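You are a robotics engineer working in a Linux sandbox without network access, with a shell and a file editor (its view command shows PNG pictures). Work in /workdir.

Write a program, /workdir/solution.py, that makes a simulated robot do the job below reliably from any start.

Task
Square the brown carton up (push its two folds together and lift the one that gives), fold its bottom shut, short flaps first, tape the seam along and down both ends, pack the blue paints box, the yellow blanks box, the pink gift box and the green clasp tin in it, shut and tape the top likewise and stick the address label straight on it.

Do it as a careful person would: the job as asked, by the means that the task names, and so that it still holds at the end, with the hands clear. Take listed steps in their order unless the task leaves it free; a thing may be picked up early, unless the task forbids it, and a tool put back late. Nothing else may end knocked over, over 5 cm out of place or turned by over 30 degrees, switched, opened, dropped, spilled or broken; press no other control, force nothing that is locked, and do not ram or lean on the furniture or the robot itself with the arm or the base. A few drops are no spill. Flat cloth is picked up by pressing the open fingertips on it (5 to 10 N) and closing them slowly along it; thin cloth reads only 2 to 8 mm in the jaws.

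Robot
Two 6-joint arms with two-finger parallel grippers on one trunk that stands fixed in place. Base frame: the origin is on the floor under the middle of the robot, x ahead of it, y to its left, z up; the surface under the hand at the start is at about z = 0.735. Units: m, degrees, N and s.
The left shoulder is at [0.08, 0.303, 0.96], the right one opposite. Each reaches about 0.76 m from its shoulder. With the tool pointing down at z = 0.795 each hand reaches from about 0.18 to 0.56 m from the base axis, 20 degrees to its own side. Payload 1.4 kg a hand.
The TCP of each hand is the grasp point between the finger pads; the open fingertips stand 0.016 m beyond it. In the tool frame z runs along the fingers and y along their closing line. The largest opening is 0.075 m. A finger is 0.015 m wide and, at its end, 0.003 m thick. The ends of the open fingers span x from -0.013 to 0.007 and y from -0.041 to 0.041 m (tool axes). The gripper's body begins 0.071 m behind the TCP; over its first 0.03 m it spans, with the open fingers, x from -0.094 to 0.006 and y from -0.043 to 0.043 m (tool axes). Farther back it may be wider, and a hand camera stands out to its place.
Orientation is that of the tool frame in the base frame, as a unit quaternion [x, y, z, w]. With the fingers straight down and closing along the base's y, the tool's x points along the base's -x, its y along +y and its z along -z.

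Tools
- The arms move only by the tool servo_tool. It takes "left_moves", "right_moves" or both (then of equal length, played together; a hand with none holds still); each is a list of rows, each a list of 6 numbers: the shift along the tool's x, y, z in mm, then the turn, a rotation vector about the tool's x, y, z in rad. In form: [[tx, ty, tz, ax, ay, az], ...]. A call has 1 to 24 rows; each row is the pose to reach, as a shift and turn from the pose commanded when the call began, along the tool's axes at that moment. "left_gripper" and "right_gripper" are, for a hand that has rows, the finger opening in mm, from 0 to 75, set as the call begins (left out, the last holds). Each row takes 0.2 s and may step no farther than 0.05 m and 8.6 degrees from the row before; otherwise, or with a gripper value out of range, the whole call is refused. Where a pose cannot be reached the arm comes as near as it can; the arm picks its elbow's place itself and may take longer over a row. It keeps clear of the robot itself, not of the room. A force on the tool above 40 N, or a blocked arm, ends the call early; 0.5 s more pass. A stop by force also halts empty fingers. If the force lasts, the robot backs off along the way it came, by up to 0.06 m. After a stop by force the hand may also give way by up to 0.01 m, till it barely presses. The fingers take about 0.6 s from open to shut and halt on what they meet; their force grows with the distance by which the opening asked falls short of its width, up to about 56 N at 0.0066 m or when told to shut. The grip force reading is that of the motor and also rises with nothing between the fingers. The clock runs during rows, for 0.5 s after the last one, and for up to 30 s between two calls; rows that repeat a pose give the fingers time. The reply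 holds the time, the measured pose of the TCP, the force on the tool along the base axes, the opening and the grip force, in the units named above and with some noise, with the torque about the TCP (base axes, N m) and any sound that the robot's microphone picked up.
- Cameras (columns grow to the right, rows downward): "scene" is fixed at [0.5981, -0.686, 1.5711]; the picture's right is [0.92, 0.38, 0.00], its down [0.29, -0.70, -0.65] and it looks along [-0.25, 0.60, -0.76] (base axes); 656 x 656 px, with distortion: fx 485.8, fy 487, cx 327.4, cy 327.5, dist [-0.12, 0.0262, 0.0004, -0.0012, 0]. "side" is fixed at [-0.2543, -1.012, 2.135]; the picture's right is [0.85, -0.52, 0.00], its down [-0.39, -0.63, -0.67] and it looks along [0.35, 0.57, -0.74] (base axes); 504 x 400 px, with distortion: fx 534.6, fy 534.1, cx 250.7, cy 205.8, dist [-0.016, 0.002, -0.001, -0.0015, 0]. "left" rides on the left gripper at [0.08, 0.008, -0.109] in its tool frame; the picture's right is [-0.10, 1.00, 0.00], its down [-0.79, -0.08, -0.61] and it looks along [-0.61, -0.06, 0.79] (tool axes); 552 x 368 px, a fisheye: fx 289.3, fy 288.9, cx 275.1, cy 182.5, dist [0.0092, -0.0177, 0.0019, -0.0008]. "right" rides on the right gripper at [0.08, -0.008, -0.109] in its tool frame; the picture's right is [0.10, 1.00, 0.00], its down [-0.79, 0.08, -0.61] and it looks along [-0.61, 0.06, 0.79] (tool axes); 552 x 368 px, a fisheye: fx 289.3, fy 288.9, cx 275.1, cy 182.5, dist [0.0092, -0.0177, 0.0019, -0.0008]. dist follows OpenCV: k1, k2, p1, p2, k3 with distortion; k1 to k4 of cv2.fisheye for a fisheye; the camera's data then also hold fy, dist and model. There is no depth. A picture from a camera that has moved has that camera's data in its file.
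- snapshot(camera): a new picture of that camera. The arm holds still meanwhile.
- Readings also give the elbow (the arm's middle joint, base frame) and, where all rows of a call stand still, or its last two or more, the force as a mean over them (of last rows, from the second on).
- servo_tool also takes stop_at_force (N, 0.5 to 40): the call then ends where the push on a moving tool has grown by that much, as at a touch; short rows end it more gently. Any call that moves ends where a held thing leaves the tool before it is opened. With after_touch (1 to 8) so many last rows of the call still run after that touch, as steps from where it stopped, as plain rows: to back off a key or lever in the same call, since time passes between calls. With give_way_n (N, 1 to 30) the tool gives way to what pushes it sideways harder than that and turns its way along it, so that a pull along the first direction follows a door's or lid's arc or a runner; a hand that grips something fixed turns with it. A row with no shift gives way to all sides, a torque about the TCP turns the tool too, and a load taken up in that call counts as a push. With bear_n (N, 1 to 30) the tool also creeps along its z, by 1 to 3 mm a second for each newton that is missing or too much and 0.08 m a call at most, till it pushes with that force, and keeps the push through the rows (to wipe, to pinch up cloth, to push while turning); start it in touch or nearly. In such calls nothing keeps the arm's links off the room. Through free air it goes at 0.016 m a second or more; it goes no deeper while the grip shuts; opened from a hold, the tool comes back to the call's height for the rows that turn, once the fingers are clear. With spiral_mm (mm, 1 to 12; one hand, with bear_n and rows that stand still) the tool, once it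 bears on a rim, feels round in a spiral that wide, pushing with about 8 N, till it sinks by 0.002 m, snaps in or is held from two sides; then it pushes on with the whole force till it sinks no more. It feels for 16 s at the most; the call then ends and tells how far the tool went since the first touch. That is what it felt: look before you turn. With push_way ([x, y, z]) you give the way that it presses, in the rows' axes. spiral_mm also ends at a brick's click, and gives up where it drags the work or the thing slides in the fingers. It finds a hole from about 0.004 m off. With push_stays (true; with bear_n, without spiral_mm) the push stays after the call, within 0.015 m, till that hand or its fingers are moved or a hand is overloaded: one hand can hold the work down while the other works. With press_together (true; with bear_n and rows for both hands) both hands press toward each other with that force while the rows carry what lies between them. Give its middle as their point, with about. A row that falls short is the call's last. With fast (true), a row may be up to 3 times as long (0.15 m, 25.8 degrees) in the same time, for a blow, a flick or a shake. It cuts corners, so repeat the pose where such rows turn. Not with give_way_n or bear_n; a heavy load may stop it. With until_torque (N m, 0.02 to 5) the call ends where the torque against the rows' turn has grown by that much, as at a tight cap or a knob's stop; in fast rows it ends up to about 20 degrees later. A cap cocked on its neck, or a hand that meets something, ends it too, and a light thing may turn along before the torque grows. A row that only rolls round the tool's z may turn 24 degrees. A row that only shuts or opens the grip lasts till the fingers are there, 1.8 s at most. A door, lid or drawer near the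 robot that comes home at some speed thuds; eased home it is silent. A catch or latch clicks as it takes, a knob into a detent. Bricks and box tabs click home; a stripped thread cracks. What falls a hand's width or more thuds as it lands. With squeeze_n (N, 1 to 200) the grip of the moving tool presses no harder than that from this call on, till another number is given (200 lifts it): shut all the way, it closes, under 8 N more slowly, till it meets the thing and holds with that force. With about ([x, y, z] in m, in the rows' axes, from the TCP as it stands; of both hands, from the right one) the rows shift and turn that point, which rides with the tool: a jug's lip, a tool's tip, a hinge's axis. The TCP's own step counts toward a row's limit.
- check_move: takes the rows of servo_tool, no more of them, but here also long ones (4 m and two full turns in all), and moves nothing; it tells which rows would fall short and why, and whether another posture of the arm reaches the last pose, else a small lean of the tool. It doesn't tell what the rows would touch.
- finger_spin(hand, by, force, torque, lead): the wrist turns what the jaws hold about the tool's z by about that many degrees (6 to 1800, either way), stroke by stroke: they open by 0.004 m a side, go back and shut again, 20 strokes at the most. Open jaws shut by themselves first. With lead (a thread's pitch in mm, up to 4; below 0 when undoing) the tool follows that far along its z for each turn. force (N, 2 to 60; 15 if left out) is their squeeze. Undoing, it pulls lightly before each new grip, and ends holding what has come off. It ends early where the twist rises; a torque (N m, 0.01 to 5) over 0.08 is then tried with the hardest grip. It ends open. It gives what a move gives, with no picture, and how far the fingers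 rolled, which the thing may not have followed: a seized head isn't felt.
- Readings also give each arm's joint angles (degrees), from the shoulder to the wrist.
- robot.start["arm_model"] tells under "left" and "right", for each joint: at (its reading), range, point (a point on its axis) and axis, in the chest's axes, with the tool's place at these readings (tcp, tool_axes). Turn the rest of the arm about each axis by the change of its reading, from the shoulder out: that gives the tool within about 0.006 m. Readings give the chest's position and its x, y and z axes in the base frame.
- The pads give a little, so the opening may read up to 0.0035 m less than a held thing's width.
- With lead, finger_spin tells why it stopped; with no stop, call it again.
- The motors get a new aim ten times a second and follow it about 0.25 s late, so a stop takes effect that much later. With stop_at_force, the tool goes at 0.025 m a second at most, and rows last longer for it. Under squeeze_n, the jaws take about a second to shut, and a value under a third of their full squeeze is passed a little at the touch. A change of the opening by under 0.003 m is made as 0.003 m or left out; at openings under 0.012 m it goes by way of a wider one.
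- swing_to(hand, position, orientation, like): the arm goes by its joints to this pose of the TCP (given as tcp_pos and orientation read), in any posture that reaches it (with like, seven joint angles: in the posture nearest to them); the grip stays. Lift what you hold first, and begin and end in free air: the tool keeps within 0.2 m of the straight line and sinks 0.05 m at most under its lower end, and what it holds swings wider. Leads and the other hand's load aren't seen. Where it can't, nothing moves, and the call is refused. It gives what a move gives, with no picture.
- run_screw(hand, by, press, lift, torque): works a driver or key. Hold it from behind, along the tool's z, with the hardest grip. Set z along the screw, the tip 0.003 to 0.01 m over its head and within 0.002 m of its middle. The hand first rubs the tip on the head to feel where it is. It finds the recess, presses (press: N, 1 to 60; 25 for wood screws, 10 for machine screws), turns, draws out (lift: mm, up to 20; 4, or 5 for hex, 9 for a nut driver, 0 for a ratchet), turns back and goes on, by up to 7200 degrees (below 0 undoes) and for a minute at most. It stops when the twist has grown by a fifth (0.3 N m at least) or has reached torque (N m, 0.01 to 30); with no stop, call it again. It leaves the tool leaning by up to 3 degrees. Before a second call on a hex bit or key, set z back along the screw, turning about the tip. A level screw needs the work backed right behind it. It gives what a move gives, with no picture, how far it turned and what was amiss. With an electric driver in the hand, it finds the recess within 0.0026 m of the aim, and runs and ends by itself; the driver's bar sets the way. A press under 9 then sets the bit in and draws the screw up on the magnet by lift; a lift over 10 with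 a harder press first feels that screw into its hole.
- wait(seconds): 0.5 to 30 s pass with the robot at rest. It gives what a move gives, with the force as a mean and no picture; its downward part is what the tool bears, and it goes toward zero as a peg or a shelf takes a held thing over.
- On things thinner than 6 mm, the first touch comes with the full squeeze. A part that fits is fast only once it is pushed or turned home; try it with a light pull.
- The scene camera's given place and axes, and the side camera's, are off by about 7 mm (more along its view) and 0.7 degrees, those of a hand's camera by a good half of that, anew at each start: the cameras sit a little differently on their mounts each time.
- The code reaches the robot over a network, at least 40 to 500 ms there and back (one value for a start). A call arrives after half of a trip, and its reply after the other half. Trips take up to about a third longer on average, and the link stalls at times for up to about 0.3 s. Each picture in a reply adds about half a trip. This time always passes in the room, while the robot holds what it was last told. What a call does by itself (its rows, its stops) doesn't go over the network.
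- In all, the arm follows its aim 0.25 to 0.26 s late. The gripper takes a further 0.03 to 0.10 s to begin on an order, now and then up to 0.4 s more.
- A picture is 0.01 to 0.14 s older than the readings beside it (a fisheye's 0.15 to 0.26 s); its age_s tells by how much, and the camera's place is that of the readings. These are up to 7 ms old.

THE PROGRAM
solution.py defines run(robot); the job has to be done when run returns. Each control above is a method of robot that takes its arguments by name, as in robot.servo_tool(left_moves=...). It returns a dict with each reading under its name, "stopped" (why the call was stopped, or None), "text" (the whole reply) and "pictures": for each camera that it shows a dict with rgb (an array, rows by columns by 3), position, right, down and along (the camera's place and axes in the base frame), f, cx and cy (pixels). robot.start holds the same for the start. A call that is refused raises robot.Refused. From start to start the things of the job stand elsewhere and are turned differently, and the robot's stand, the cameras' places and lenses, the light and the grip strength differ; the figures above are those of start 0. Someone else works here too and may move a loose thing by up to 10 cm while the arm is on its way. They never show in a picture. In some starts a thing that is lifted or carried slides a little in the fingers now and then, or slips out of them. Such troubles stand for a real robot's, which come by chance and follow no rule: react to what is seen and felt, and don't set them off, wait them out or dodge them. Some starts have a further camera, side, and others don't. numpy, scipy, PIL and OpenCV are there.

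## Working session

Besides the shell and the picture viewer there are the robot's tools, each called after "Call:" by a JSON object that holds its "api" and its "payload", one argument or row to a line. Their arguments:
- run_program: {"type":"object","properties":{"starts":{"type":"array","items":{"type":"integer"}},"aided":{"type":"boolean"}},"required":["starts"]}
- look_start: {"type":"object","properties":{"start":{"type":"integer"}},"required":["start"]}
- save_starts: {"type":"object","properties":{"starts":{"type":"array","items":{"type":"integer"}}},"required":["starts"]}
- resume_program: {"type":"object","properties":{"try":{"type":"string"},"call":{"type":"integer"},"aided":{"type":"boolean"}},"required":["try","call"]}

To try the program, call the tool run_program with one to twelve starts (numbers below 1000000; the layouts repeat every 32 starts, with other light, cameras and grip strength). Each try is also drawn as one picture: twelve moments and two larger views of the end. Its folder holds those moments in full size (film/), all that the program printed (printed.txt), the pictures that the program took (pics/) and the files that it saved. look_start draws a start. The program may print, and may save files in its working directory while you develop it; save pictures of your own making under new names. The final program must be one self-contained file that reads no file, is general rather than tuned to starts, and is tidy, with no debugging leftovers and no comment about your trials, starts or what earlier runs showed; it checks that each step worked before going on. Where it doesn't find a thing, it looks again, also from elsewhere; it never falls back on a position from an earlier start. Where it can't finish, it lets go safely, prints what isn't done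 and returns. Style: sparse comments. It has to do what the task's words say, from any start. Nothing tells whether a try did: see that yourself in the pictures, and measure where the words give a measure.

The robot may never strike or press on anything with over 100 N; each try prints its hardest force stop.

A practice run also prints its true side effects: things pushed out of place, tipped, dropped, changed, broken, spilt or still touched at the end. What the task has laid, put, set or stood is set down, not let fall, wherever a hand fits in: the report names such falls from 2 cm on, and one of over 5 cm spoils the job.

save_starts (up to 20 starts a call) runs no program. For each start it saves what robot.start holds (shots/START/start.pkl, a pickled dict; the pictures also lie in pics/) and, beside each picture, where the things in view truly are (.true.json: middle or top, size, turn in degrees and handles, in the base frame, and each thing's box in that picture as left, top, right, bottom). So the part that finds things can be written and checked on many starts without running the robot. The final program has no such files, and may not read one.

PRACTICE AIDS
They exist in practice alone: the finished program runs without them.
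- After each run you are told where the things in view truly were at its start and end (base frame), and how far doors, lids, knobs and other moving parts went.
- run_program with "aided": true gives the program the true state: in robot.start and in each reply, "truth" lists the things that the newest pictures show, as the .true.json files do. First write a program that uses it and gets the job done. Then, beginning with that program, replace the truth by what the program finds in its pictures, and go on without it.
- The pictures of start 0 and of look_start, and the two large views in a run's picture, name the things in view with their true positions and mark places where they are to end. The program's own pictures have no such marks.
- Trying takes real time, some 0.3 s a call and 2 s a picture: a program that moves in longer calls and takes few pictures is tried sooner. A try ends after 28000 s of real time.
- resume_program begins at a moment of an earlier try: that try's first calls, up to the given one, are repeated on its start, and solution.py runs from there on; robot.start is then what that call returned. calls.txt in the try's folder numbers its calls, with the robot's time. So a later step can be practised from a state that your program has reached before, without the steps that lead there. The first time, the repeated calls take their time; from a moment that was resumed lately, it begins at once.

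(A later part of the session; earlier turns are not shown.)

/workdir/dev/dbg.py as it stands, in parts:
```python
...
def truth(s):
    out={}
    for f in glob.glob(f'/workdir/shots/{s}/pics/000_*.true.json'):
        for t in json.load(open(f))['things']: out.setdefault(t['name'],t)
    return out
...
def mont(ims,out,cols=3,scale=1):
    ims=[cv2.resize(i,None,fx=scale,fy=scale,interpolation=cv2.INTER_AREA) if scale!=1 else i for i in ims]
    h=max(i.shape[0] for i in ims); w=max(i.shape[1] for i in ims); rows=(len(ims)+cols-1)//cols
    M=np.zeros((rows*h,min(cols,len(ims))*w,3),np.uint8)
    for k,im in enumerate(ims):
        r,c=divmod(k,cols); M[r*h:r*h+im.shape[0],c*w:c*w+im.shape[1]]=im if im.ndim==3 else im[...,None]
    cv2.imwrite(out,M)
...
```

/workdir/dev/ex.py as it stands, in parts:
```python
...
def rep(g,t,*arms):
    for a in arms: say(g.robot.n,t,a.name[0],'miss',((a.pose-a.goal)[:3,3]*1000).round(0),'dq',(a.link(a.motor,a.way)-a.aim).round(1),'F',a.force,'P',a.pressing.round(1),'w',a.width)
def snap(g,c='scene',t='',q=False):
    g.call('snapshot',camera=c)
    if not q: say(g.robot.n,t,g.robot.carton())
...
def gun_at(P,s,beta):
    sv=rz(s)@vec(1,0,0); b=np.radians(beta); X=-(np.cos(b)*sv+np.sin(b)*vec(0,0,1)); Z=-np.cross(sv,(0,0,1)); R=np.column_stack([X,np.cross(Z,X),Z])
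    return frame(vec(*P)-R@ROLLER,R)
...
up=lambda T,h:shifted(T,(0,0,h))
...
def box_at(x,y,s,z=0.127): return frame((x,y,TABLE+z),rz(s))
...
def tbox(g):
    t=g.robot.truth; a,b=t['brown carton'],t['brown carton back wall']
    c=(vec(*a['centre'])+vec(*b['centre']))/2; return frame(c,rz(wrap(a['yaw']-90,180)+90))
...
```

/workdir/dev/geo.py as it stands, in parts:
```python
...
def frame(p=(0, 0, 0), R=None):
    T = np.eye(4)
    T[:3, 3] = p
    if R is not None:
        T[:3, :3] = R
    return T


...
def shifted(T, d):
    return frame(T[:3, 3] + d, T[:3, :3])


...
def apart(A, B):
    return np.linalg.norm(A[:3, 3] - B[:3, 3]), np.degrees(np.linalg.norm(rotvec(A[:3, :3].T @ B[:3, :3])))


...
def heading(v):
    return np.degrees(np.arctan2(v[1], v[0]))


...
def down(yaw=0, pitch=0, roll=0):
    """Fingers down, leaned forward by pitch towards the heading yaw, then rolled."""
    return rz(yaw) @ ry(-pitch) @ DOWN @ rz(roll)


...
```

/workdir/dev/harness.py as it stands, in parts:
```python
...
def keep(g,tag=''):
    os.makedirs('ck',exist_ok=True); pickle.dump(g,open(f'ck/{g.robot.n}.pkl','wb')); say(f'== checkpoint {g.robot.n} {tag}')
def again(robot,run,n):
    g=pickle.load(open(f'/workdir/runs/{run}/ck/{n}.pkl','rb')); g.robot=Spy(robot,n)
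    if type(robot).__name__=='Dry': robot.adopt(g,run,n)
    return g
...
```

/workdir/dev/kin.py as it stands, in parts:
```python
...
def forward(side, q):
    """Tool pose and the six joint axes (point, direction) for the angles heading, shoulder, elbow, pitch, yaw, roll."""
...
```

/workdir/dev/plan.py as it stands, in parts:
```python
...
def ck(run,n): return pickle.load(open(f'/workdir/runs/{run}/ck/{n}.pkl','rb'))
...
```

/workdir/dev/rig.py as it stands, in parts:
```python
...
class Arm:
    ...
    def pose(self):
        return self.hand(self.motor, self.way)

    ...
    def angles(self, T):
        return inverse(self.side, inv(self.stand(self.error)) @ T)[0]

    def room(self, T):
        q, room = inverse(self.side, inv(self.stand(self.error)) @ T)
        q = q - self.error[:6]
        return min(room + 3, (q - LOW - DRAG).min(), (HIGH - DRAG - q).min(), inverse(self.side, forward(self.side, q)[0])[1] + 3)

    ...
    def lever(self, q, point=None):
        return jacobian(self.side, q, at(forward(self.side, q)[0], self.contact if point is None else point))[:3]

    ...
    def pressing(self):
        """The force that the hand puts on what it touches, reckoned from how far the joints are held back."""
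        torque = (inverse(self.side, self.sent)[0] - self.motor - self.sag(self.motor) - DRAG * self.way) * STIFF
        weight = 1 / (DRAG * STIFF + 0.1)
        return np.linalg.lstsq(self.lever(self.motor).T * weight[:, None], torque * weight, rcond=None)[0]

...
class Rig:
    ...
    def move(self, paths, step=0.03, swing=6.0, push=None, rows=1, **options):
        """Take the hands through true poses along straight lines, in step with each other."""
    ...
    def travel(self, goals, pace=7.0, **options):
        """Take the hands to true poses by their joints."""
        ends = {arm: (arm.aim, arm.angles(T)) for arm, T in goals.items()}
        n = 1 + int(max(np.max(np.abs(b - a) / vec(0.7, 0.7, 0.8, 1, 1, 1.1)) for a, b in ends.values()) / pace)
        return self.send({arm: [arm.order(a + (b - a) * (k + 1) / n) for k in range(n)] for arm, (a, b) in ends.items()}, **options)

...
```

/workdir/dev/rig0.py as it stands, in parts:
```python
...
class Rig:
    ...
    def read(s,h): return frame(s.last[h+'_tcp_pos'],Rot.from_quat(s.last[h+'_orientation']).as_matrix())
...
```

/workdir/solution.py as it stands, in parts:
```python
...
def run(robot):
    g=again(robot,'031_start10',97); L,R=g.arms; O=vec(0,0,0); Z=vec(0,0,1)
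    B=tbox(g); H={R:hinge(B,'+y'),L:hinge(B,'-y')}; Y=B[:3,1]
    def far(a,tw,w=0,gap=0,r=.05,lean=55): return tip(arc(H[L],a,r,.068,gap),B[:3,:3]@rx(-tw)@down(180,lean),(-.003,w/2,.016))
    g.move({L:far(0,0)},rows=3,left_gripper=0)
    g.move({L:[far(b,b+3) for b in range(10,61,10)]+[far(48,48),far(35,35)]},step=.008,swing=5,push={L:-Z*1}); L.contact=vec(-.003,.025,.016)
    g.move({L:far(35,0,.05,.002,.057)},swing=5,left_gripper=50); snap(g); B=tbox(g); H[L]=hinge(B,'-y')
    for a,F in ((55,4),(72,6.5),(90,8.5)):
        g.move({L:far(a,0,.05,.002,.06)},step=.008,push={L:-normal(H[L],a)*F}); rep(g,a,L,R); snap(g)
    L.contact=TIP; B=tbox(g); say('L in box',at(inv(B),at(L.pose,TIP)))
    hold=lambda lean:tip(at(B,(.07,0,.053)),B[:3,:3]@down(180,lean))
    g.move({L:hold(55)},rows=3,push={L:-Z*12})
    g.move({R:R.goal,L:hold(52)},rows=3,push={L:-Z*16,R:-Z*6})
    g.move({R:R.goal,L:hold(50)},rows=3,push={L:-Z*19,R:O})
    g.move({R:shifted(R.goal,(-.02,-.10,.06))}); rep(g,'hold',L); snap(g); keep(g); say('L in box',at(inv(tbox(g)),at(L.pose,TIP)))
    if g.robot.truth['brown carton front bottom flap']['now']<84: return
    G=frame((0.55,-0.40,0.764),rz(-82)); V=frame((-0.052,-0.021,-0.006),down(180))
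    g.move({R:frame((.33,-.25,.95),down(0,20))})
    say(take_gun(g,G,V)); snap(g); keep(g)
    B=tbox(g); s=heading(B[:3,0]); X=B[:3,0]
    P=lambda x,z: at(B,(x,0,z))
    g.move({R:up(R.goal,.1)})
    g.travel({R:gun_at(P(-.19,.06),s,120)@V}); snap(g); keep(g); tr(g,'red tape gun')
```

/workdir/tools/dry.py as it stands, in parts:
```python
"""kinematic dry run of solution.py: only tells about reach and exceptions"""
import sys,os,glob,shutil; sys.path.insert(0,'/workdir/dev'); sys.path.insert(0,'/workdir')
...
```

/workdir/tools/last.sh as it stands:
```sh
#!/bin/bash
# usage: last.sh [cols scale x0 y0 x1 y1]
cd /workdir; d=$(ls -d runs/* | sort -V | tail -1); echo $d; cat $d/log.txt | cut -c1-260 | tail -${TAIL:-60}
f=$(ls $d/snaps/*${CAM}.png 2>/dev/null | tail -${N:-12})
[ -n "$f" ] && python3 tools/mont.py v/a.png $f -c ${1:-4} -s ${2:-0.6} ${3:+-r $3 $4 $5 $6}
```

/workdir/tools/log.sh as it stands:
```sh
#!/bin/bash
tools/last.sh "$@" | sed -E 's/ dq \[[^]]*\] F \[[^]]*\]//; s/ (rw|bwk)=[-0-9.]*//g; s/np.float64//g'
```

Call:
{"api": "resume_program", "payload": {
  "try": "031_start10",
  "call": 97,
  "aided": true
}}

```text
start 10: the program ran to its end; ended at 150 s after 15 calls; force stops 0; side effects: order back bottom is still touched; order front bottom is still touched; picture: runs/038_start10/film.png
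truly, at the start (base frame, m): brown carton middle [0.423, 0.124, 0.737], turned -90.0 degrees; blue paints box middle [0.332, 0.482, 0.754], turned -51.0 degrees; brown carton inside top [0.378, 0.124, 0.813], turned -90.0 degrees; yellow blanks box middle [0.291, 0.311, 0.752], turned 64.0 degrees; pink gift box middle [0.424, 0.381, 0.749], turned 3.0 degrees; green clasp tin middle [0.391, -0.422, 0.752], turned -113.0 degrees; address label middle [0.558, 0.384, 0.81], turned -90.0 degrees; brown carton back bottom flap middle [0.334, -0.026, 0.746], turned to 0.0 degrees (shut 90.0, open 0.0); brown carton back wall middle [0.423, -0.026, 0.746], turned to 178.0 degrees (shut 90.0, open 0.0); brown carton right wall middle [0.423, -0.061, 0.739], turned to 2.0 degrees (shut 90.0, open 0.0); brown carton front bottom flap middle [0.334, 0.124, 0.737], turned to 0.0 degrees (shut 90.0, open 0.0); brown carton left bottom flap middle [0.338, 0.159, 0.743], turned to 0.0 degrees (shut 90.0, open 0.0); brown carton back top flap middle [0.512, -0.026, 0.746], turned to 0.0 degrees (shut 90.0, open 0.0); brown carton left wall middle [0.423, 0.159, 0.743], turned to 2.0 degrees (shut 90.0, open 0.0); red tape gun middle [0.446, -0.252, 0.764], turned 2.0 degrees; brown carton front top flap middle [0.512, 0.124, 0.737], turned to 0.0 degrees (shut 90.0, open 0.0)
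truly, at the end (base frame, m): brown carton middle [0.504, 0.04, 0.861], turned 119.0 degrees; blue paints box middle [0.332, 0.482, 0.754], turned -51.0 degrees; brown carton inside top [0.437, 0.002, 0.906], turned 119.0 degrees; yellow blanks box middle [0.291, 0.311, 0.752], turned 64.0 degrees; pink gift box middle [0.424, 0.381, 0.749], turned 3.0 degrees; green clasp tin middle [0.391, -0.422, 0.752], turned -113.0 degrees; address label middle [0.558, 0.384, 0.81], turned -90.0 degrees; brown carton right bottom flap middle [0.403, 0.066, 0.905], turned to 95.2 degrees (shut 90.0, open 0.0); brown carton front bottom flap middle [0.471, 0.021, 0.919], turned to 80.4 degrees (shut 90.0, open 0.0); brown carton right wall middle [0.384, 0.098, 0.861], turned to 91.4 degrees (shut 90.0, open 0.0); brown carton back bottom flap middle [0.405, -0.02, 0.916], turned to 83.5 degrees (shut 90.0, open 0.0); brown carton back wall middle [0.372, -0.038, 0.861], turned to 88.6 degrees (shut 90.0, open 0.0); brown carton left bottom flap middle [0.473, -0.064, 0.905], turned to 94.6 degrees (shut 90.0, open 0.0); brown carton left wall middle [0.492, -0.097, 0.861], turned to 91.4 degrees (shut 90.0, open 0.0); brown carton right top flap middle [0.384, 0.098, 0.777], turned to -0.0 degrees (shut 90.0, open 0.0); brown carton front top flap middle [0.503, 0.039, 0.773], turned to 1.6 degrees (shut 90.0, open 0.0)
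truly, parts that move: brown carton back bottom flap turns from 90 (shut) to 0 (open) degrees: 0 at the start, 0 to 90.7 on the way, 83.5 at the end; brown carton back wall turns from 90 (shut) to 0 (open) degrees: 178 at the start, 88.4 to 178 on the way, 88.6 at the end; brown carton right wall turns from 90 (shut) to 0 (open) degrees: 2 at the start, 2 to 91.6 on the way, 91.4 at the end; brown carton front bottom flap turns from 90 (shut) to 0 (open) degrees: 0 at the start, 0 to 90.5 on the way, 80.4 at the end; brown carton left bottom flap turns from 90 (shut) to 0 (open) degrees: 0 at the start, 0 to 99.4 on the way, 94.6 at the end; brown carton back top flap turns from 90 (shut) to 0 (open) degrees: 0 at the start, -0.2 to 2.6 on the way, 1.1 at the end; brown carton left wall turns from 90 (shut) to 0 (open) degrees: 2 at the start, 2 to 91.6 on the way, 91.4 at the end; brown carton front top flap turns from 90 (shut) to 0 (open) degrees: 0 at the start, 0 to 1.6 on the way, 1.6 at the end
```

```bash
cd /workdir; N=3 CAM=scene tools/log.sh 3 0.9 100 60 600 600
```

```text
runs/038_start10
101  C[0.509, 0.036, 0.861] y117 t90 bbfk=90.5 fbf=31.1 lbf=94.9 lw=91.5 rbf=95.2
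102 55 l miss [10.  6.  1.] P [-4.6 -1.5 -2.3] w 0.0504
102 55 r miss [-1.  5.  5.] P [  3.4   1.6 -14.3] w 0.0695
103  C[0.502, 0.038, 0.861] y119 t90 bbfk=90.5 fbf=44.9 lbf=95 lw=91.5 rbf=95.2
104 72 l miss [9. 6. 4.] P [-2.2 -2.8 -7.1] w 0.0502
104 72 r miss [-1.  5.  5.] P [  3.4   1.6 -14.3] w 0.0697
105  C[0.502, 0.038, 0.861] y119 t90 bbfk=90.5 fbf=64.7 lbf=95 lw=91.4 rbf=95.2
106 90 l miss [ 9. -1.  5.] P [-2.4  1.4 -7. ] w 0.05
106 90 r miss [-1.  5.  5.] P [  3.4   1.6 -14.3] w 0.0697
107  C[0.502, 0.038, 0.861] y119 t90 bbfk=90.6 fbf=90.5 lbf=95.6 lw=91.4 rbf=95.2
L in box [ 0.061 -0.005  0.058]
  [110] servo_tool stopped in row 3 (left hand): the arm was blocked (hand on something outside); the commanded pose is now the measured one []
111 hold l miss [ 7. -5.  8.] P [-1.   0.7 -0.8] w 0.05
112  C[0.504, 0.04, 0.861] y119 t90 bbfk=83.5 fbf=80.4 lbf=94.6 lw=91.4 rbf=95.2
== checkpoint 112 
L in box [ 0.057 -0.005  0.068]
real time 29
```

View /workdir/v/a.png

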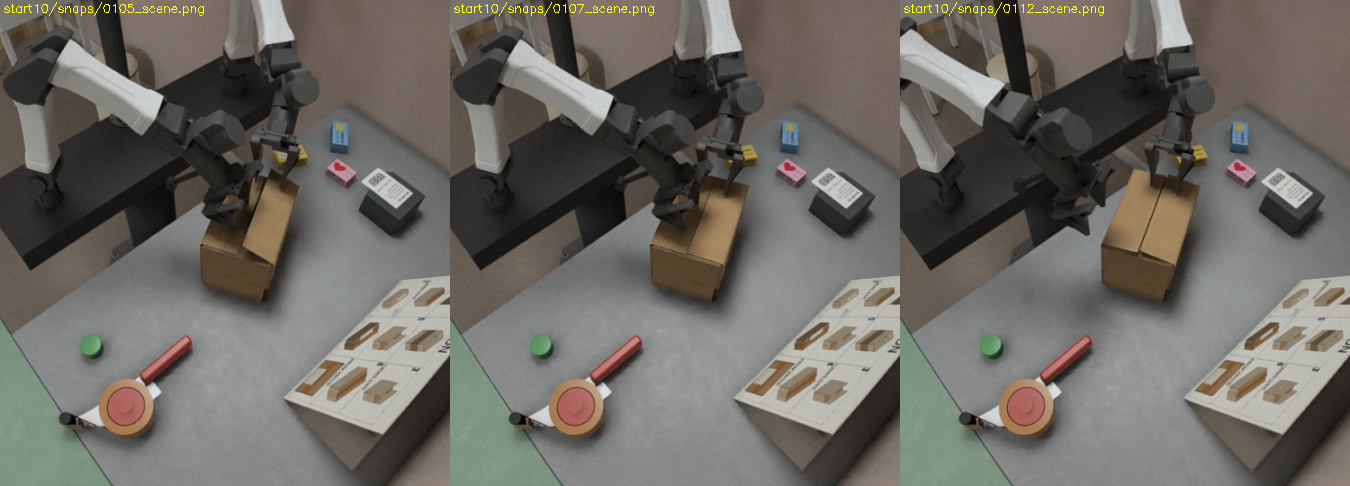

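```bash
cd /workdir; tail -8 runs/038_start10/calls.txt | cut -c1-220; grep -l "was blocked" runs/*/log.txt; python3 - <<'E'
import sys; sys.path.insert(0,'/workdir/dev')
from plan import *
g=ck('038_start10',112); L=g.L; B=box_at(.437,.002,119)
for lean,F in ((55,8.5),(55,12),(52,16),(50,19),(55,19),(40,17),(40,15),(30,20),(20,20),(10,20),(0,20)):
    T=tip(at(B,(.07,0,.053)),B[:3,:3]@down(180,lean)); q=L.angles(T); L.contact=TIP
    dq=L.lever(q).T@vec(0,0,-F)/STIFF; S=forward(1,q+dq)[0]; print(lean,F,'room',round(L.room(T)),dq.round(1),np.round(apart(S,forward(1,q)[0]),3))
E
```

```text
105 141.3 s snapshot
106 142.8 s servo_tool
107 142.9 s snapshot
108 144.4 s servo_tool
109 145.8 s servo_tool
110 147.6 s servo_tool
111 149.3 s servo_tool
112 149.5 s snapshot
runs/008_start10/log.txt
runs/016_start10/log.txt
runs/018_start10/log.txt
runs/028_start10/log.txt
runs/036_start10/log.txt
runs/038_start10/log.txt
55 8.5 room 42 [0.  2.4 2.3 7.6 2.4 0. ] [ 0.062 12.521]
55 12 room 42 [ 0.   3.4  3.2 10.7  3.4  0. ] [ 0.087 17.675]
52 16 room 45 [ 0.   4.5  4.3 13.6  4.4  0. ] [ 0.112 22.837]
50 19 room 48 [ 0.   5.4  5.1 15.6  5.1  0. ] [ 0.129 26.497]
55 19 room 42 [ 0.   5.4  5.1 17.   5.3  0. ] [ 0.136 27.98 ]
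40 17 room 59 [ 0.   4.9  4.3 11.   3.7  0. ] [ 0.1   20.512]
40 15 room 59 [0.  4.3 3.8 9.7 3.2 0. ] [ 0.089 18.099]
30 20 room 46 [0.  5.7 4.7 9.1 2.9 0. ] [ 0.095 19.669]
20 20 room 32 [0.  5.7 4.2 4.7 1.3 0. ] [ 0.074 14.712]
10 20 room 18 [ 0.   5.7  3.6  0.1 -0.3  0. ] [0.058 9.508]
0 20 room 1 [ 0.   5.7  3.  -4.6 -1.8  0. ] [0.055 4.52 ]
```

```bash
cd /workdir; python3 - <<'E'
s=open('solution.py').read()
s=s.replace("""    g.move({R:R.goal,L:hold(52)},rows=3,push={L:-Z*16,R:-Z*6})
    g.move({R:R.goal,L:hold(50)},rows=3,push={L:-Z*19,R:O})
    g.move({R:shifted(R.goal,(-.02,-.10,.06))}); rep(g,'hold',L);""","""    g.move({R:R.goal,L:hold(50)},rows=3,push={L:-Z*16,R:O})
    g.move({R:shifted(R.goal,(-.02,-.10,.06))}); snap(g)
    g.move({L:hold(30)},rows=3,push={L:-Z*20}); rep(g,'hold',L);""")
open('solution.py','w').write(s)
E
```

```text
(no output)
```

Call:
{"api": "resume_program", "payload": {
  "try": "031_start10",
  "call": 97,
  "aided": true
}}

```text
start 10: the program ran to its end; ended at 170 s after 26 calls; force stops 0; side effects: order back bottom is still touched; order front bottom is still touched; order gun is still touched; picture: runs/039_start10/film.png
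truly, at the start (base frame, m): brown carton middle [0.423, 0.124, 0.737], turned -90.0 degrees; blue paints box middle [0.332, 0.482, 0.754], turned -51.0 degrees; brown carton inside top [0.378, 0.124, 0.813], turned -90.0 degrees; yellow blanks box middle [0.291, 0.311, 0.752], turned 64.0 degrees; pink gift box middle [0.424, 0.381, 0.749], turned 3.0 degrees; green clasp tin middle [0.391, -0.422, 0.752], turned -113.0 degrees; address label middle [0.558, 0.384, 0.81], turned -90.0 degrees; brown carton back bottom flap middle [0.334, -0.026, 0.746], turned to 0.0 degrees (shut 90.0, open 0.0); brown carton back wall middle [0.423, -0.026, 0.746], turned to 178.0 degrees (shut 90.0, open 0.0); brown carton right wall middle [0.423, -0.061, 0.739], turned to 2.0 degrees (shut 90.0, open 0.0); brown carton front bottom flap middle [0.334, 0.124, 0.737], turned to 0.0 degrees (shut 90.0, open 0.0); brown carton left bottom flap middle [0.338, 0.159, 0.743], turned to 0.0 degrees (shut 90.0, open 0.0); brown carton back top flap middle [0.512, -0.026, 0.746], turned to 0.0 degrees (shut 90.0, open 0.0); brown carton left wall middle [0.423, 0.159, 0.743], turned to 2.0 degrees (shut 90.0, open 0.0); red tape gun middle [0.446, -0.252, 0.764], turned 2.0 degrees; brown carton front top flap middle [0.512, 0.124, 0.737], turned to 0.0 degrees (shut 90.0, open 0.0)
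truly, at the end (base frame, m): brown carton middle [0.503, 0.038, 0.861], turned 119.0 degrees; blue paints box middle [0.332, 0.482, 0.754], turned -51.0 degrees; brown carton inside top [0.435, 0.002, 0.906], turned 119.0 degrees; yellow blanks box middle [0.291, 0.311, 0.752], turned 64.0 degrees; pink gift box middle [0.424, 0.381, 0.749], turned 3.0 degrees; green clasp tin middle [0.391, -0.422, 0.752], turned -113.0 degrees; address label middle [0.558, 0.384, 0.81], turned -90.0 degrees; brown carton right bottom flap middle [0.402, 0.065, 0.905], turned to 95.2 degrees (shut 90.0, open 0.0); brown carton front bottom flap middle [0.469, 0.02, 0.912], turned to 89.8 degrees (shut 90.0, open 0.0); brown carton back bottom flap middle [0.403, -0.021, 0.912], turned to 90.5 degrees (shut 90.0, open 0.0); brown carton right wall middle [0.383, 0.098, 0.861], turned to 91.5 degrees (shut 90.0, open 0.0); red tape gun middle [0.571, -0.26, 1.017], turned 123.0 degrees; brown carton back wall middle [0.37, -0.039, 0.861], turned to 88.5 degrees (shut 90.0, open 0.0); brown carton left bottom flap middle [0.471, -0.066, 0.905], turned to 95.4 degrees (shut 90.0, open 0.0); brown carton right top flap middle [0.383, 0.098, 0.776], turned to -0.0 degrees (shut 90.0, open 0.0); brown carton front top flap middle [0.503, 0.038, 0.773], turned to -0.2 degrees (shut 90.0, open 0.0)
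truly, parts that move: brown carton back bottom flap turns from 90 (shut) to 0 (open) degrees: 0 at the start, 0 to 90.5 on the way, 90.5 at the end; brown carton back wall turns from 90 (shut) to 0 (open) degrees: 178 at the start, 88.2 to 178 on the way, 88.5 at the end; brown carton right wall turns from 90 (shut) to 0 (open) degrees: 2 at the start, 2 to 91.8 on the way, 91.5 at the end; brown carton front bottom flap turns from 90 (shut) to 0 (open) degrees: 0 at the start, 0 to 90.5 on the way, 89.8 at the end; brown carton left bottom flap turns from 90 (shut) to 0 (open) degrees: 0 at the start, 0 to 95.4 on the way, 95.4 at the end; brown carton back top flap turns from 90 (shut) to 0 (open) degrees: 0 at the start, -0.2 to 2.8 on the way, 2.8 at the end; brown carton left wall turns from 90 (shut) to 0 (open) degrees: 2 at the start, 2 to 91.8 on the way, 91.6 at the end; brown carton front top flap turns from 90 (shut) to 0 (open) degrees: 0 at the start, -0.2 to 0 on the way, -0.2 at the end
```

```bash
cd /workdir; TAIL=16 N=3 CAM=scene tools/log.sh 3 0.9 100 60 600 600
```

```text
runs/039_start10
106 90 l miss [ 9. -2.  4.] P [-2.6  1.6 -6.7] w 0.05
106 90 r miss [-1.  6.  6.] P [  3.3   1.5 -14.3] w 0.0697
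107  C[0.503, 0.038, 0.861] y118 t90 bbfk=90.5 btfk=2.8 fbf=90.5 lbf=95.1 lw=91.7 rbf=95.2
L in box [ 0.06  -0.004  0.057]
111  C[0.503, 0.038, 0.861] y118 t90 bbfk=90.5 fbf=89.6 lbf=95.4 lw=91.7 rbf=95.2
112 hold l miss [ 8. -9.  2.] P [ -0.8   0.8 -19.4] w 0.05
113  C[0.503, 0.038, 0.861] y118 t90 bbfk=90.5 fbf=90.2 lbf=95.4 lw=91.6 rbf=95.2
== checkpoint 113 
L in box [ 0.058 -0.003  0.055]
0.0218
119  C[0.503, 0.038, 0.861] y119 t90 bbfk=90.5 fbf=90 lbf=95.4 rbf=95.2
== checkpoint 119 
123  C[0.503, 0.038, 0.861] y119 t90 bbfk=90.5 fbf=89.8 lbf=95.4 rbf=95.2
== checkpoint 123 
123 red tape gun {'centre': [0.571, -0.26, 1.017], 'size': [0.307, 0.125, 0.058], 'yaw': 123.0, 'tilt': 88, 'foot_top_z': [0.853, 1.181], 'handles': [[0.591, -0.289, 1.105]], 'n': 123}
real time 64
```

View /workdir/v/a.png

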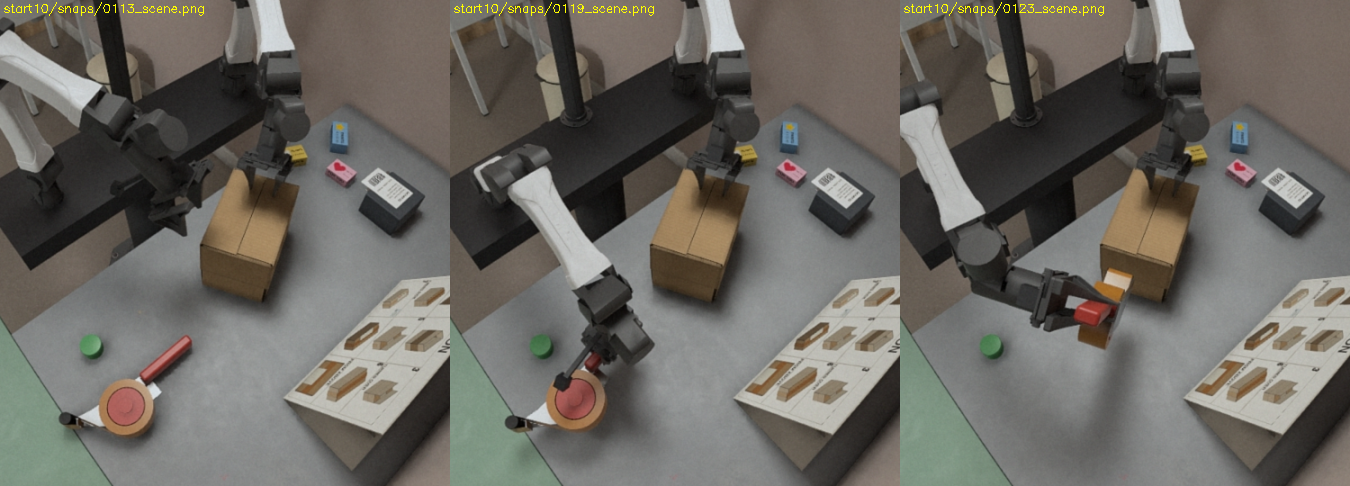

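```bash
cd /workdir; cat > solution.py <<'E'
import sys; sys.path.insert(0,'/workdir/dev')
from ex import *
@guarded
def run(robot):
    g=again(robot,'039_start10',123); L,R=g.arms; O=vec(0,0,0); Z=vec(0,0,1); snap(g,q=1)
    V=frame((-0.052,-0.021,-0.006),down(180))
    B=tbox(g); s=heading(B[:3,0]); X=B[:3,0]; P=lambda x,z: at(B,(x,0,z))
    def ro(t,look=True):
        say(g.robot.n,t,'roller',(at(inv(B),at(R.pose,R.contact))*1000).round(0),'P',(R.pressing@B[:3,:3]).round(1),'F',(R.force@B[:3,:3]).round(1))
        if look:
            snap(g); t=g.robot.truth['red tape gun']; G=R.pose@inv(V); say('   gun true-model',((vec(*t['centre'])-G[:3,3])@B[:3,:3]*1000).round(0),t['yaw'],t['tilt'],[k for k in g.robot.truth if 'tape' in k])
    go=lambda x,z,b,F,**k: g.move({R:gun_at(P(x,z),s,b)@V},push={R:F},**k)
    go(-.15,0.0,135,O); ro('near')
    go(-.124,0.0,135,O,step=.01); ro('touch',0)
    go(-.124,0.0,135,X*5,rows=3); ro('press'); keep(g)
    go(-.124,0.025,130,X*5+Z*1,step=.008); ro('up',0)
    go(-.124,0.05,120,X*5+Z*2,step=.008); ro('up')
    for a in (30,60,90):
        c,sn=np.cos(np.radians(a)),np.sin(np.radians(a))
        go(-.111-.013*c,.052+.013*sn,120-a*.4,(X*c-Z*sn)*5+(X*sn+Z*c)*2,step=.008); ro(a,0)
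    go(-.07,.065,85,X*2-Z*5,step=.008); ro('top'); keep(g)
    snap(g,'right',q=1); snap(g,'left',q=1)
E
python3 tools/dry.py; tail -3 /tmp/dry/log.txt | cut -c1-200
```

```text
dry seconds 14.600000000000001
   gun true-model [-198.   -7.   -2.] 123.0 88 ['red tape gun']
== checkpoint 137 
real time 0
```

Call:
{"api": "resume_program", "payload": {
  "try": "039_start10",
  "call": 123,
  "aided": true
}}

```text
start 10: the program ran to its end; ended at 187 s after 16 calls; force stops 0; side effects: order back bottom is still touched; order front bottom is still touched; order gun is still touched; picture: runs/040_start10/film.png
truly, at the start (base frame, m): brown carton middle [0.423, 0.124, 0.737], turned -90.0 degrees; blue paints box middle [0.332, 0.482, 0.754], turned -51.0 degrees; brown carton inside top [0.378, 0.124, 0.813], turned -90.0 degrees; yellow blanks box middle [0.291, 0.311, 0.752], turned 64.0 degrees; pink gift box middle [0.424, 0.381, 0.749], turned 3.0 degrees; green clasp tin middle [0.391, -0.422, 0.752], turned -113.0 degrees; address label middle [0.558, 0.384, 0.81], turned -90.0 degrees; brown carton back bottom flap middle [0.334, -0.026, 0.746], turned to 0.0 degrees (shut 90.0, open 0.0); brown carton back wall middle [0.423, -0.026, 0.746], turned to 178.0 degrees (shut 90.0, open 0.0); brown carton right wall middle [0.423, -0.061, 0.739], turned to 2.0 degrees (shut 90.0, open 0.0); brown carton front bottom flap middle [0.334, 0.124, 0.737], turned to 0.0 degrees (shut 90.0, open 0.0); brown carton left bottom flap middle [0.338, 0.159, 0.743], turned to 0.0 degrees (shut 90.0, open 0.0); brown carton back top flap middle [0.512, -0.026, 0.746], turned to 0.0 degrees (shut 90.0, open 0.0); brown carton left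 wall middle [0.423, 0.159, 0.743], turned to 2.0 degrees (shut 90.0, open 0.0); red tape gun middle [0.446, -0.252, 0.764], turned 2.0 degrees; brown carton front top flap middle [0.512, 0.124, 0.737], turned to 0.0 degrees (shut 90.0, open 0.0)
truly, at the end (base frame, m): brown carton middle [0.501, 0.04, 0.861], turned 119.0 degrees; blue paints box middle [0.332, 0.482, 0.754], turned -51.0 degrees; brown carton inside top [0.434, 0.003, 0.906], turned 119.0 degrees; yellow blanks box middle [0.291, 0.311, 0.752], turned 64.0 degrees; pink gift box middle [0.424, 0.381, 0.749], turned 3.0 degrees; green clasp tin middle [0.391, -0.422, 0.752], turned -113.0 degrees; address label middle [0.558, 0.384, 0.81], turned -90.0 degrees; brown carton right bottom flap middle [0.4, 0.067, 0.905], turned to 95.1 degrees (shut 90.0, open 0.0); brown carton front bottom flap middle [0.468, 0.022, 0.912], turned to 90.0 degrees (shut 90.0, open 0.0); brown carton back bottom flap middle [0.402, -0.019, 0.912], turned to 90.7 degrees (shut 90.0, open 0.0); brown carton right wall middle [0.381, 0.1, 0.861], turned to 91.4 degrees (shut 90.0, open 0.0); red tape gun middle [0.47, -0.087, 1.067], turned -148.0 degrees; brown carton back wall middle [0.368, -0.037, 0.861], turned to 88.6 degrees (shut 90.0, open 0.0); brown carton left bottom flap middle [0.469, -0.064, 0.902], turned to 99.3 degrees (shut 90.0, open 0.0); brown carton right top flap middle [0.381, 0.1, 0.776], turned to -0.0 degrees (shut 90.0, open 0.0); brown carton front top flap middle [0.501, 0.04, 0.773], turned to -0.4 degrees (shut 90.0, open 0.0)
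truly, parts that move: brown carton back bottom flap turns from 90 (shut) to 0 (open) degrees: 0 at the start, 0 to 90.7 on the way, 90.7 at the end; brown carton back wall turns from 90 (shut) to 0 (open) degrees: 178 at the start, 88.2 to 178 on the way, 88.6 at the end; brown carton right wall turns from 90 (shut) to 0 (open) degrees: 2 at the start, 2 to 91.8 on the way, 91.4 at the end; brown carton front bottom flap turns from 90 (shut) to 0 (open) degrees: 0 at the start, 0 to 90.5 on the way, 90 at the end; brown carton left bottom flap turns from 90 (shut) to 0 (open) degrees: 0 at the start, 0 to 99.3 on the way, 99.3 at the end; brown carton back top flap turns from 90 (shut) to 0 (open) degrees: 0 at the start, -0.2 to 2.8 on the way, 2.8 at the end; brown carton left wall turns from 90 (shut) to 0 (open) degrees: 2 at the start, 2 to 91.8 on the way, 91.6 at the end; brown carton front top flap turns from 90 (shut) to 0 (open) degrees: 0 at the start, -0.4 to 0 on the way, -0.4 at the end
```

```bash
cd /workdir; TAIL=36 N=4 CAM=scene tools/log.sh 4 1.4 200 180 460 460
```

```text
runs/040_start10
125 near roller [-143.    3.   -2.] P [-1.   0.7  0.8] F [-0.1 -0.5 -2.5]
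126  C[0.503, 0.038, 0.861] y119 t90 bbfk=90.5 fbf=89.8 lbf=95.4 rbf=95.2
   gun true-model [8. 7. 1.] 123.0 88 ['red tape gun']
127 touch roller [-132.   -9.    7.] P [ 1.4  0.2 -1.5] F [-5.1 -4.  -6.1]
  [128] servo_tool None ['heard: rip']
128 press roller [-129.   -9.    7.] P [ 5.3  1.  -1.5] F [-8.  -4.  -5.9]
129  C[0.503, 0.038, 0.861] y119 t90 bbfk=90.6 fbf=89.8 lbf=95.4 rbf=95.2
   gun true-model [ 2.  8. -2.] 118.0 89 ['red tape gun']
== checkpoint 129 
  [130] servo_tool None ['heard: rip']
130 up roller [-123.   -1.   26.] P [4.6 0.7 0.9] F [-5.2  0.  -7.2]
  [131] servo_tool None ['heard: rip']
131 up roller [-120.   -4.   61.] P [4.4 0.9 0.6] F [-4.7  0.1 -7.2]
132  C[0.502, 0.04, 0.863] y118 t90 bbfk=90.6 fbf=89.8 lbf=95.4 rbf=95.1
   gun true-model [-1. 11. -9.] 122.0 89 ['red tape gun']
  [133] servo_tool None ['heard: rip']
133 30 roller [-81.   4.  74.] P [-0.2  3.7  0. ] F [-0.7 -1.4 -3.8]
134 60 roller [-73.   6.  73.] P [-0.2 -0.5 -4.3] F [-1.1 -2.5 -1.3]
135 90 roller [-82.   1.  73.] P [-0.9 -3.4 -7.6] F [-0.3 -2.4  1.9]
136 top roller [-49.   1.  72.] P [ 0.5 -3.2 -7.2] F [-1.6 -2.8  1.8]
137  C[0.501, 0.04, 0.861] y119 t90 bbfk=90.7 fbf=90 lbf=99.1 rbf=95.1
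   gun true-model [ 3. 12. -9.] -145.0 88 ['red tape gun']
== checkpoint 137 
real time 31
```

View /workdir/v/a.png

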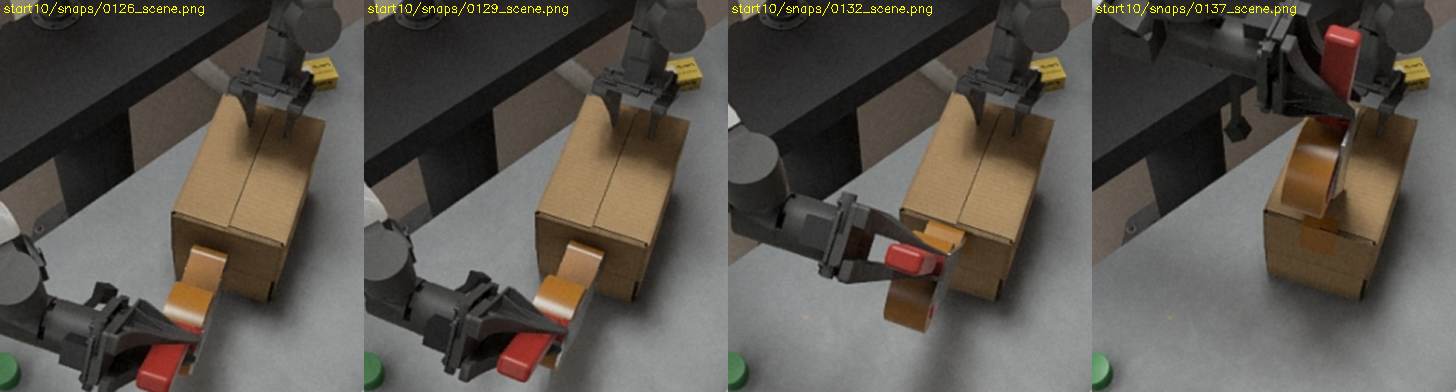

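```bash
cd /workdir; cat > solution.py <<'E'
import sys; sys.path.insert(0,'/workdir/dev')
from ex import *
@guarded
def run(robot):
    g=again(robot,'040_start10',137); L,R=g.arms; O=vec(0,0,0); Z=vec(0,0,1); snap(g,q=1)
    V=frame((-0.052,-0.021,-0.006),down(180))
    B=tbox(g); s=heading(B[:3,0]); X=B[:3,0]; P=lambda x,z: at(B,(x,.008,z))
    def ro(t,look=True):
        say(g.robot.n,t,'roller',(at(inv(B),at(R.pose,R.contact))*1000).round(0),'P',(R.pressing@B[:3,:3]).round(1),'F',(R.force@B[:3,:3]).round(1))
        if look: snap(g)
    go=lambda x,z,b,F,**k: g.move({R:gun_at(P(x,z),s,b)@V},push={R:F},**k)
    g.move({L:L.goal},rows=3,push={L:O}); g.move({L:up(L.goal,.04)}); snap(g)
    g.travel({L:frame((.36,.56,.98),down(45,15))}); snap(g); keep(g)
    go(0,.07,70,X*1-Z*6,step=.012); ro('mid',0)
    go(.09,.07,45,X*0-Z*6,step=.012); ro('top'); keep(g)
    go(.11,.07,40,X*0-Z*4,step=.008); ro('edge',0)
    for a in (30,60,90):
        c,sn=np.cos(np.radians(a)),np.sin(np.radians(a))
        go(.111+.013*sn,.057+.013*c,40-a*.1,-Z*3*c-X*1*sn,step=.008); ro(a,a==90)
    go(.122,.0,30,-X*1-Z*1,step=.008); ro('wall'); keep(g)
    for b in (45,55,65): go(.122,-.005,b,-X*1-Z*1,step=.008,swing=4); ro(b)
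E
python3 tools/dry.py; tail -3 /tmp/dry/log.txt | cut -c1-200
```

```text
dry seconds 25.200000000000003
158 65 roller [106.  15. -13.] P [0.  0.  0.1] F [0. 0. 0.]
159  C[0.501, 0.04, 0.861] y119 t90 bbfk=90.7 bwk=88.6 fbf=90 lbf=99.1 rbf=95.1 rw=91.4
real time 0
```

Call:
{"api": "resume_program", "payload": {
  "try": "040_start10",
  "call": 137,
  "aided": true
}}

```text
start 10: the program ran to its end; ended at 217 s after 22 calls; force stops 0; side effects: order gun is still touched; picture: runs/041_start10/film.png
truly, at the start (base frame, m): brown carton middle [0.423, 0.124, 0.737], turned -90.0 degrees; blue paints box middle [0.332, 0.482, 0.754], turned -51.0 degrees; brown carton inside top [0.378, 0.124, 0.813], turned -90.0 degrees; yellow blanks box middle [0.291, 0.311, 0.752], turned 64.0 degrees; pink gift box middle [0.424, 0.381, 0.749], turned 3.0 degrees; green clasp tin middle [0.391, -0.422, 0.752], turned -113.0 degrees; address label middle [0.558, 0.384, 0.81], turned -90.0 degrees; brown carton back bottom flap middle [0.334, -0.026, 0.746], turned to 0.0 degrees (shut 90.0, open 0.0); brown carton back wall middle [0.423, -0.026, 0.746], turned to 178.0 degrees (shut 90.0, open 0.0); brown carton right wall middle [0.423, -0.061, 0.739], turned to 2.0 degrees (shut 90.0, open 0.0); brown carton front bottom flap middle [0.334, 0.124, 0.737], turned to 0.0 degrees (shut 90.0, open 0.0); brown carton left bottom flap middle [0.338, 0.159, 0.743], turned to 0.0 degrees (shut 90.0, open 0.0); brown carton back top flap middle [0.512, -0.026, 0.746], turned to 0.0 degrees (shut 90.0, open 0.0); brown carton left wall middle [0.423, 0.159, 0.743], turned to 2.0 degrees (shut 90.0, open 0.0); red tape gun middle [0.446, -0.252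, 0.764], turned 2.0 degrees; brown carton front top flap middle [0.512, 0.124, 0.737], turned to 0.0 degrees (shut 90.0, open 0.0)
truly, at the end (base frame, m): brown carton middle [0.495, 0.059, 0.876], turned 119.0 degrees; blue paints box middle [0.332, 0.482, 0.754], turned -51.0 degrees; brown carton inside top [0.424, 0.028, 0.919], turned 119.0 degrees; yellow blanks box middle [0.291, 0.311, 0.752], turned 64.0 degrees; pink gift box middle [0.424, 0.381, 0.749], turned 3.0 degrees; green clasp tin middle [0.391, -0.422, 0.752], turned -113.0 degrees; address label middle [0.558, 0.384, 0.81], turned -90.0 degrees; red tape gun middle [0.358, 0.113, 1.074], turned -60.0 degrees; brown carton right bottom flap middle [0.391, 0.091, 0.908], turned to 95.1 degrees (shut 90.0, open 0.0); brown carton front bottom flap middle [0.458, 0.047, 0.926], turned to 89.8 degrees (shut 90.0, open 0.0); brown carton back bottom flap middle [0.392, 0.007, 0.925], turned to 90.5 degrees (shut 90.0, open 0.0); brown carton right wall middle [0.375, 0.118, 0.859], turned to 91.3 degrees (shut 90.0, open 0.0); brown carton left bottom flap middle [0.459, -0.039, 0.929], turned to 94.8 degrees (shut 90.0, open 0.0); brown carton back wall middle [0.362, -0.018, 0.876], turned to 88.7 degrees (shut 90.0, open 0.0); brown carton left wall middle [0.481, -0.077, 0.892], turned to 91.3 degrees (shut 90.0, open 0.0); brown carton right top flap middle [0.382, 0.107, 0.775], turned to -0.0 degrees (shut 90.0, open 0.0)
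truly, parts that move: brown carton back bottom flap turns from 90 (shut) to 0 (open) degrees: 0 at the start, 0 to 90.7 on the way, 90.5 at the end; brown carton back wall turns from 90 (shut) to 0 (open) degrees: 178 at the start, 88.5 to 178 on the way, 88.7 at the end; brown carton right wall turns from 90 (shut) to 0 (open) degrees: 2 at the start, 2 to 91.5 on the way, 91.3 at the end; brown carton front bottom flap turns from 90 (shut) to 0 (open) degrees: 0 at the start, 0 to 90 on the way, 89.8 at the end; brown carton left bottom flap turns from 90 (shut) to 0 (open) degrees: 0 at the start, 0 to 99.3 on the way, 94.8 at the end; brown carton back top flap turns from 90 (shut) to 0 (open) degrees: 0 at the start, 0 to 0 on the way, 0 at the end; brown carton left wall turns from 90 (shut) to 0 (open) degrees: 2 at the start, 2 to 91.4 on the way, 91.3 at the end; brown carton front top flap turns from 90 (shut) to 0 (open) degrees: 0 at the start, -0.4 to 0 on the way, -0.3 at the end
```

```bash
cd /workdir; TAIL=46 N=8 CAM=scene tools/log.sh 4 1.1 170 90 490 420
```

```text
runs/041_start10
141  C[0.501, 0.04, 0.861] y119 t90 bbfk=90.7 fbf=89.9 lbf=99.3 lw=91.4 rbf=95.1
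143  C[0.501, 0.04, 0.861] y119 t90 bbfk=90.7 fbf=89.9 lbf=99.3 lw=91.4 rbf=95.1
== checkpoint 143 
  [144] servo_tool None ['heard: snap']
144 mid roller [-0.  7. 71.] P [ 0.5 -1.2 -6.7] F [-2.6  3.6  0.5]
145 top roller [85.  9. 67.] P [ 0.7  0.6 -5.2] F [-4.8  2.8 -0.3]
146  C[0.503, 0.041, 0.861] y119 t90 bbfk=90.7 fbf=89.8 lbf=99.2 lw=91.4 rbf=95.1
== checkpoint 146 
147 edge roller [99. 12. 68.] P [ 1.2  0.1 -3.2] F [-5.6  3.5 -2.2]
148 30 roller [106.  14.  68.] P [ 0.7 -0.2 -2.1] F [-5.6  4.3 -2.6]
149 60 roller [111.  12.  68.] P [ 0.4  0.1 -1.7] F [-5.2  4.2 -3.5]
150 90 roller [110.  12.  68.] P [ 0.5  0.2 -0.9] F [-7.1  3.7 -3.1]
151  C[0.503, 0.041, 0.861] y119 t90 bbfk=90.5 fbf=89.8 lbf=95.1 rbf=95.1
152 wall roller [96. 11. 64.] P [-0.1 -1.2 -9.8] F [ 0.5 -0.7  6.6]
153  C[0.503, 0.041, 0.861] y119 t90 bbfk=90.5 fbf=89.8 lbf=94.8 rbf=95.1
== checkpoint 153 
154 45 roller [92. -1. 67.] P [  0.8  -0.9 -12.2] F [ 3.5 -1.9  7.3]
155  C[0.503, 0.041, 0.861] y119 t90 bbfk=90.5 fbf=89.8 lbf=94.8 rbf=95.1
156 55 roller [90. -5. 67.] P [  1.4  -2.  -12.7] F [ 2.3 -1.6 10.5]
157  C[0.503, 0.041, 0.861] y119 t90 bbfk=90.6 fbf=89.7 lbf=94.8 rbf=95.1
158 65 roller [107. -16.  70.] P [  1.6  -3.  -12.1] F [ 2.7 -0.5 10.1]
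159  C[0.5, 0.049, 0.868] y119 t90 bbfk=90.6 fbf=89.7 lbf=94.8 rbf=95.1
real time 44
```

View /workdir/v/a.png

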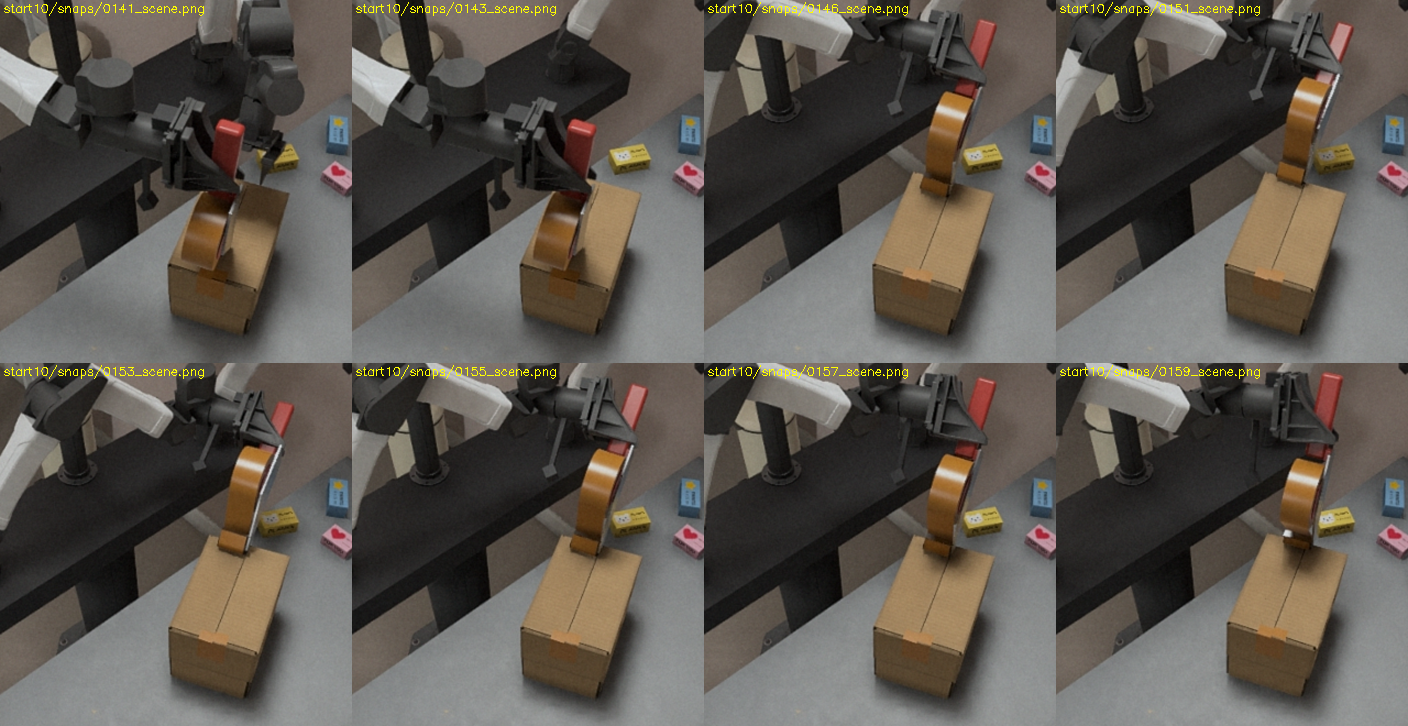

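```bash
cd /workdir; python3 - <<'E'
import sys; sys.path.insert(0,'dev')
from dbg import *
a=cv2.imread('runs/040_start10/snaps/0137_scene.png')[230:370,270:410]; b=cv2.imread('runs/041_start10/snaps/0146_scene.png')[230:370,270:410]; c=cv2.imread('runs/040_start10/snaps/0132_scene.png')[270:410,270:410]
u=lambda i:cv2.resize(i,None,fx=3.6,fy=3.6,interpolation=cv2.INTER_CUBIC)
mont([u(c),u(a),u(b),cv2.imread('runs/040_start10/snaps/0138_right.png'),cv2.imread('runs/040_start10/snaps/0139_left.png')],'v/a.png',3)
E
```

```text
(no output)
```

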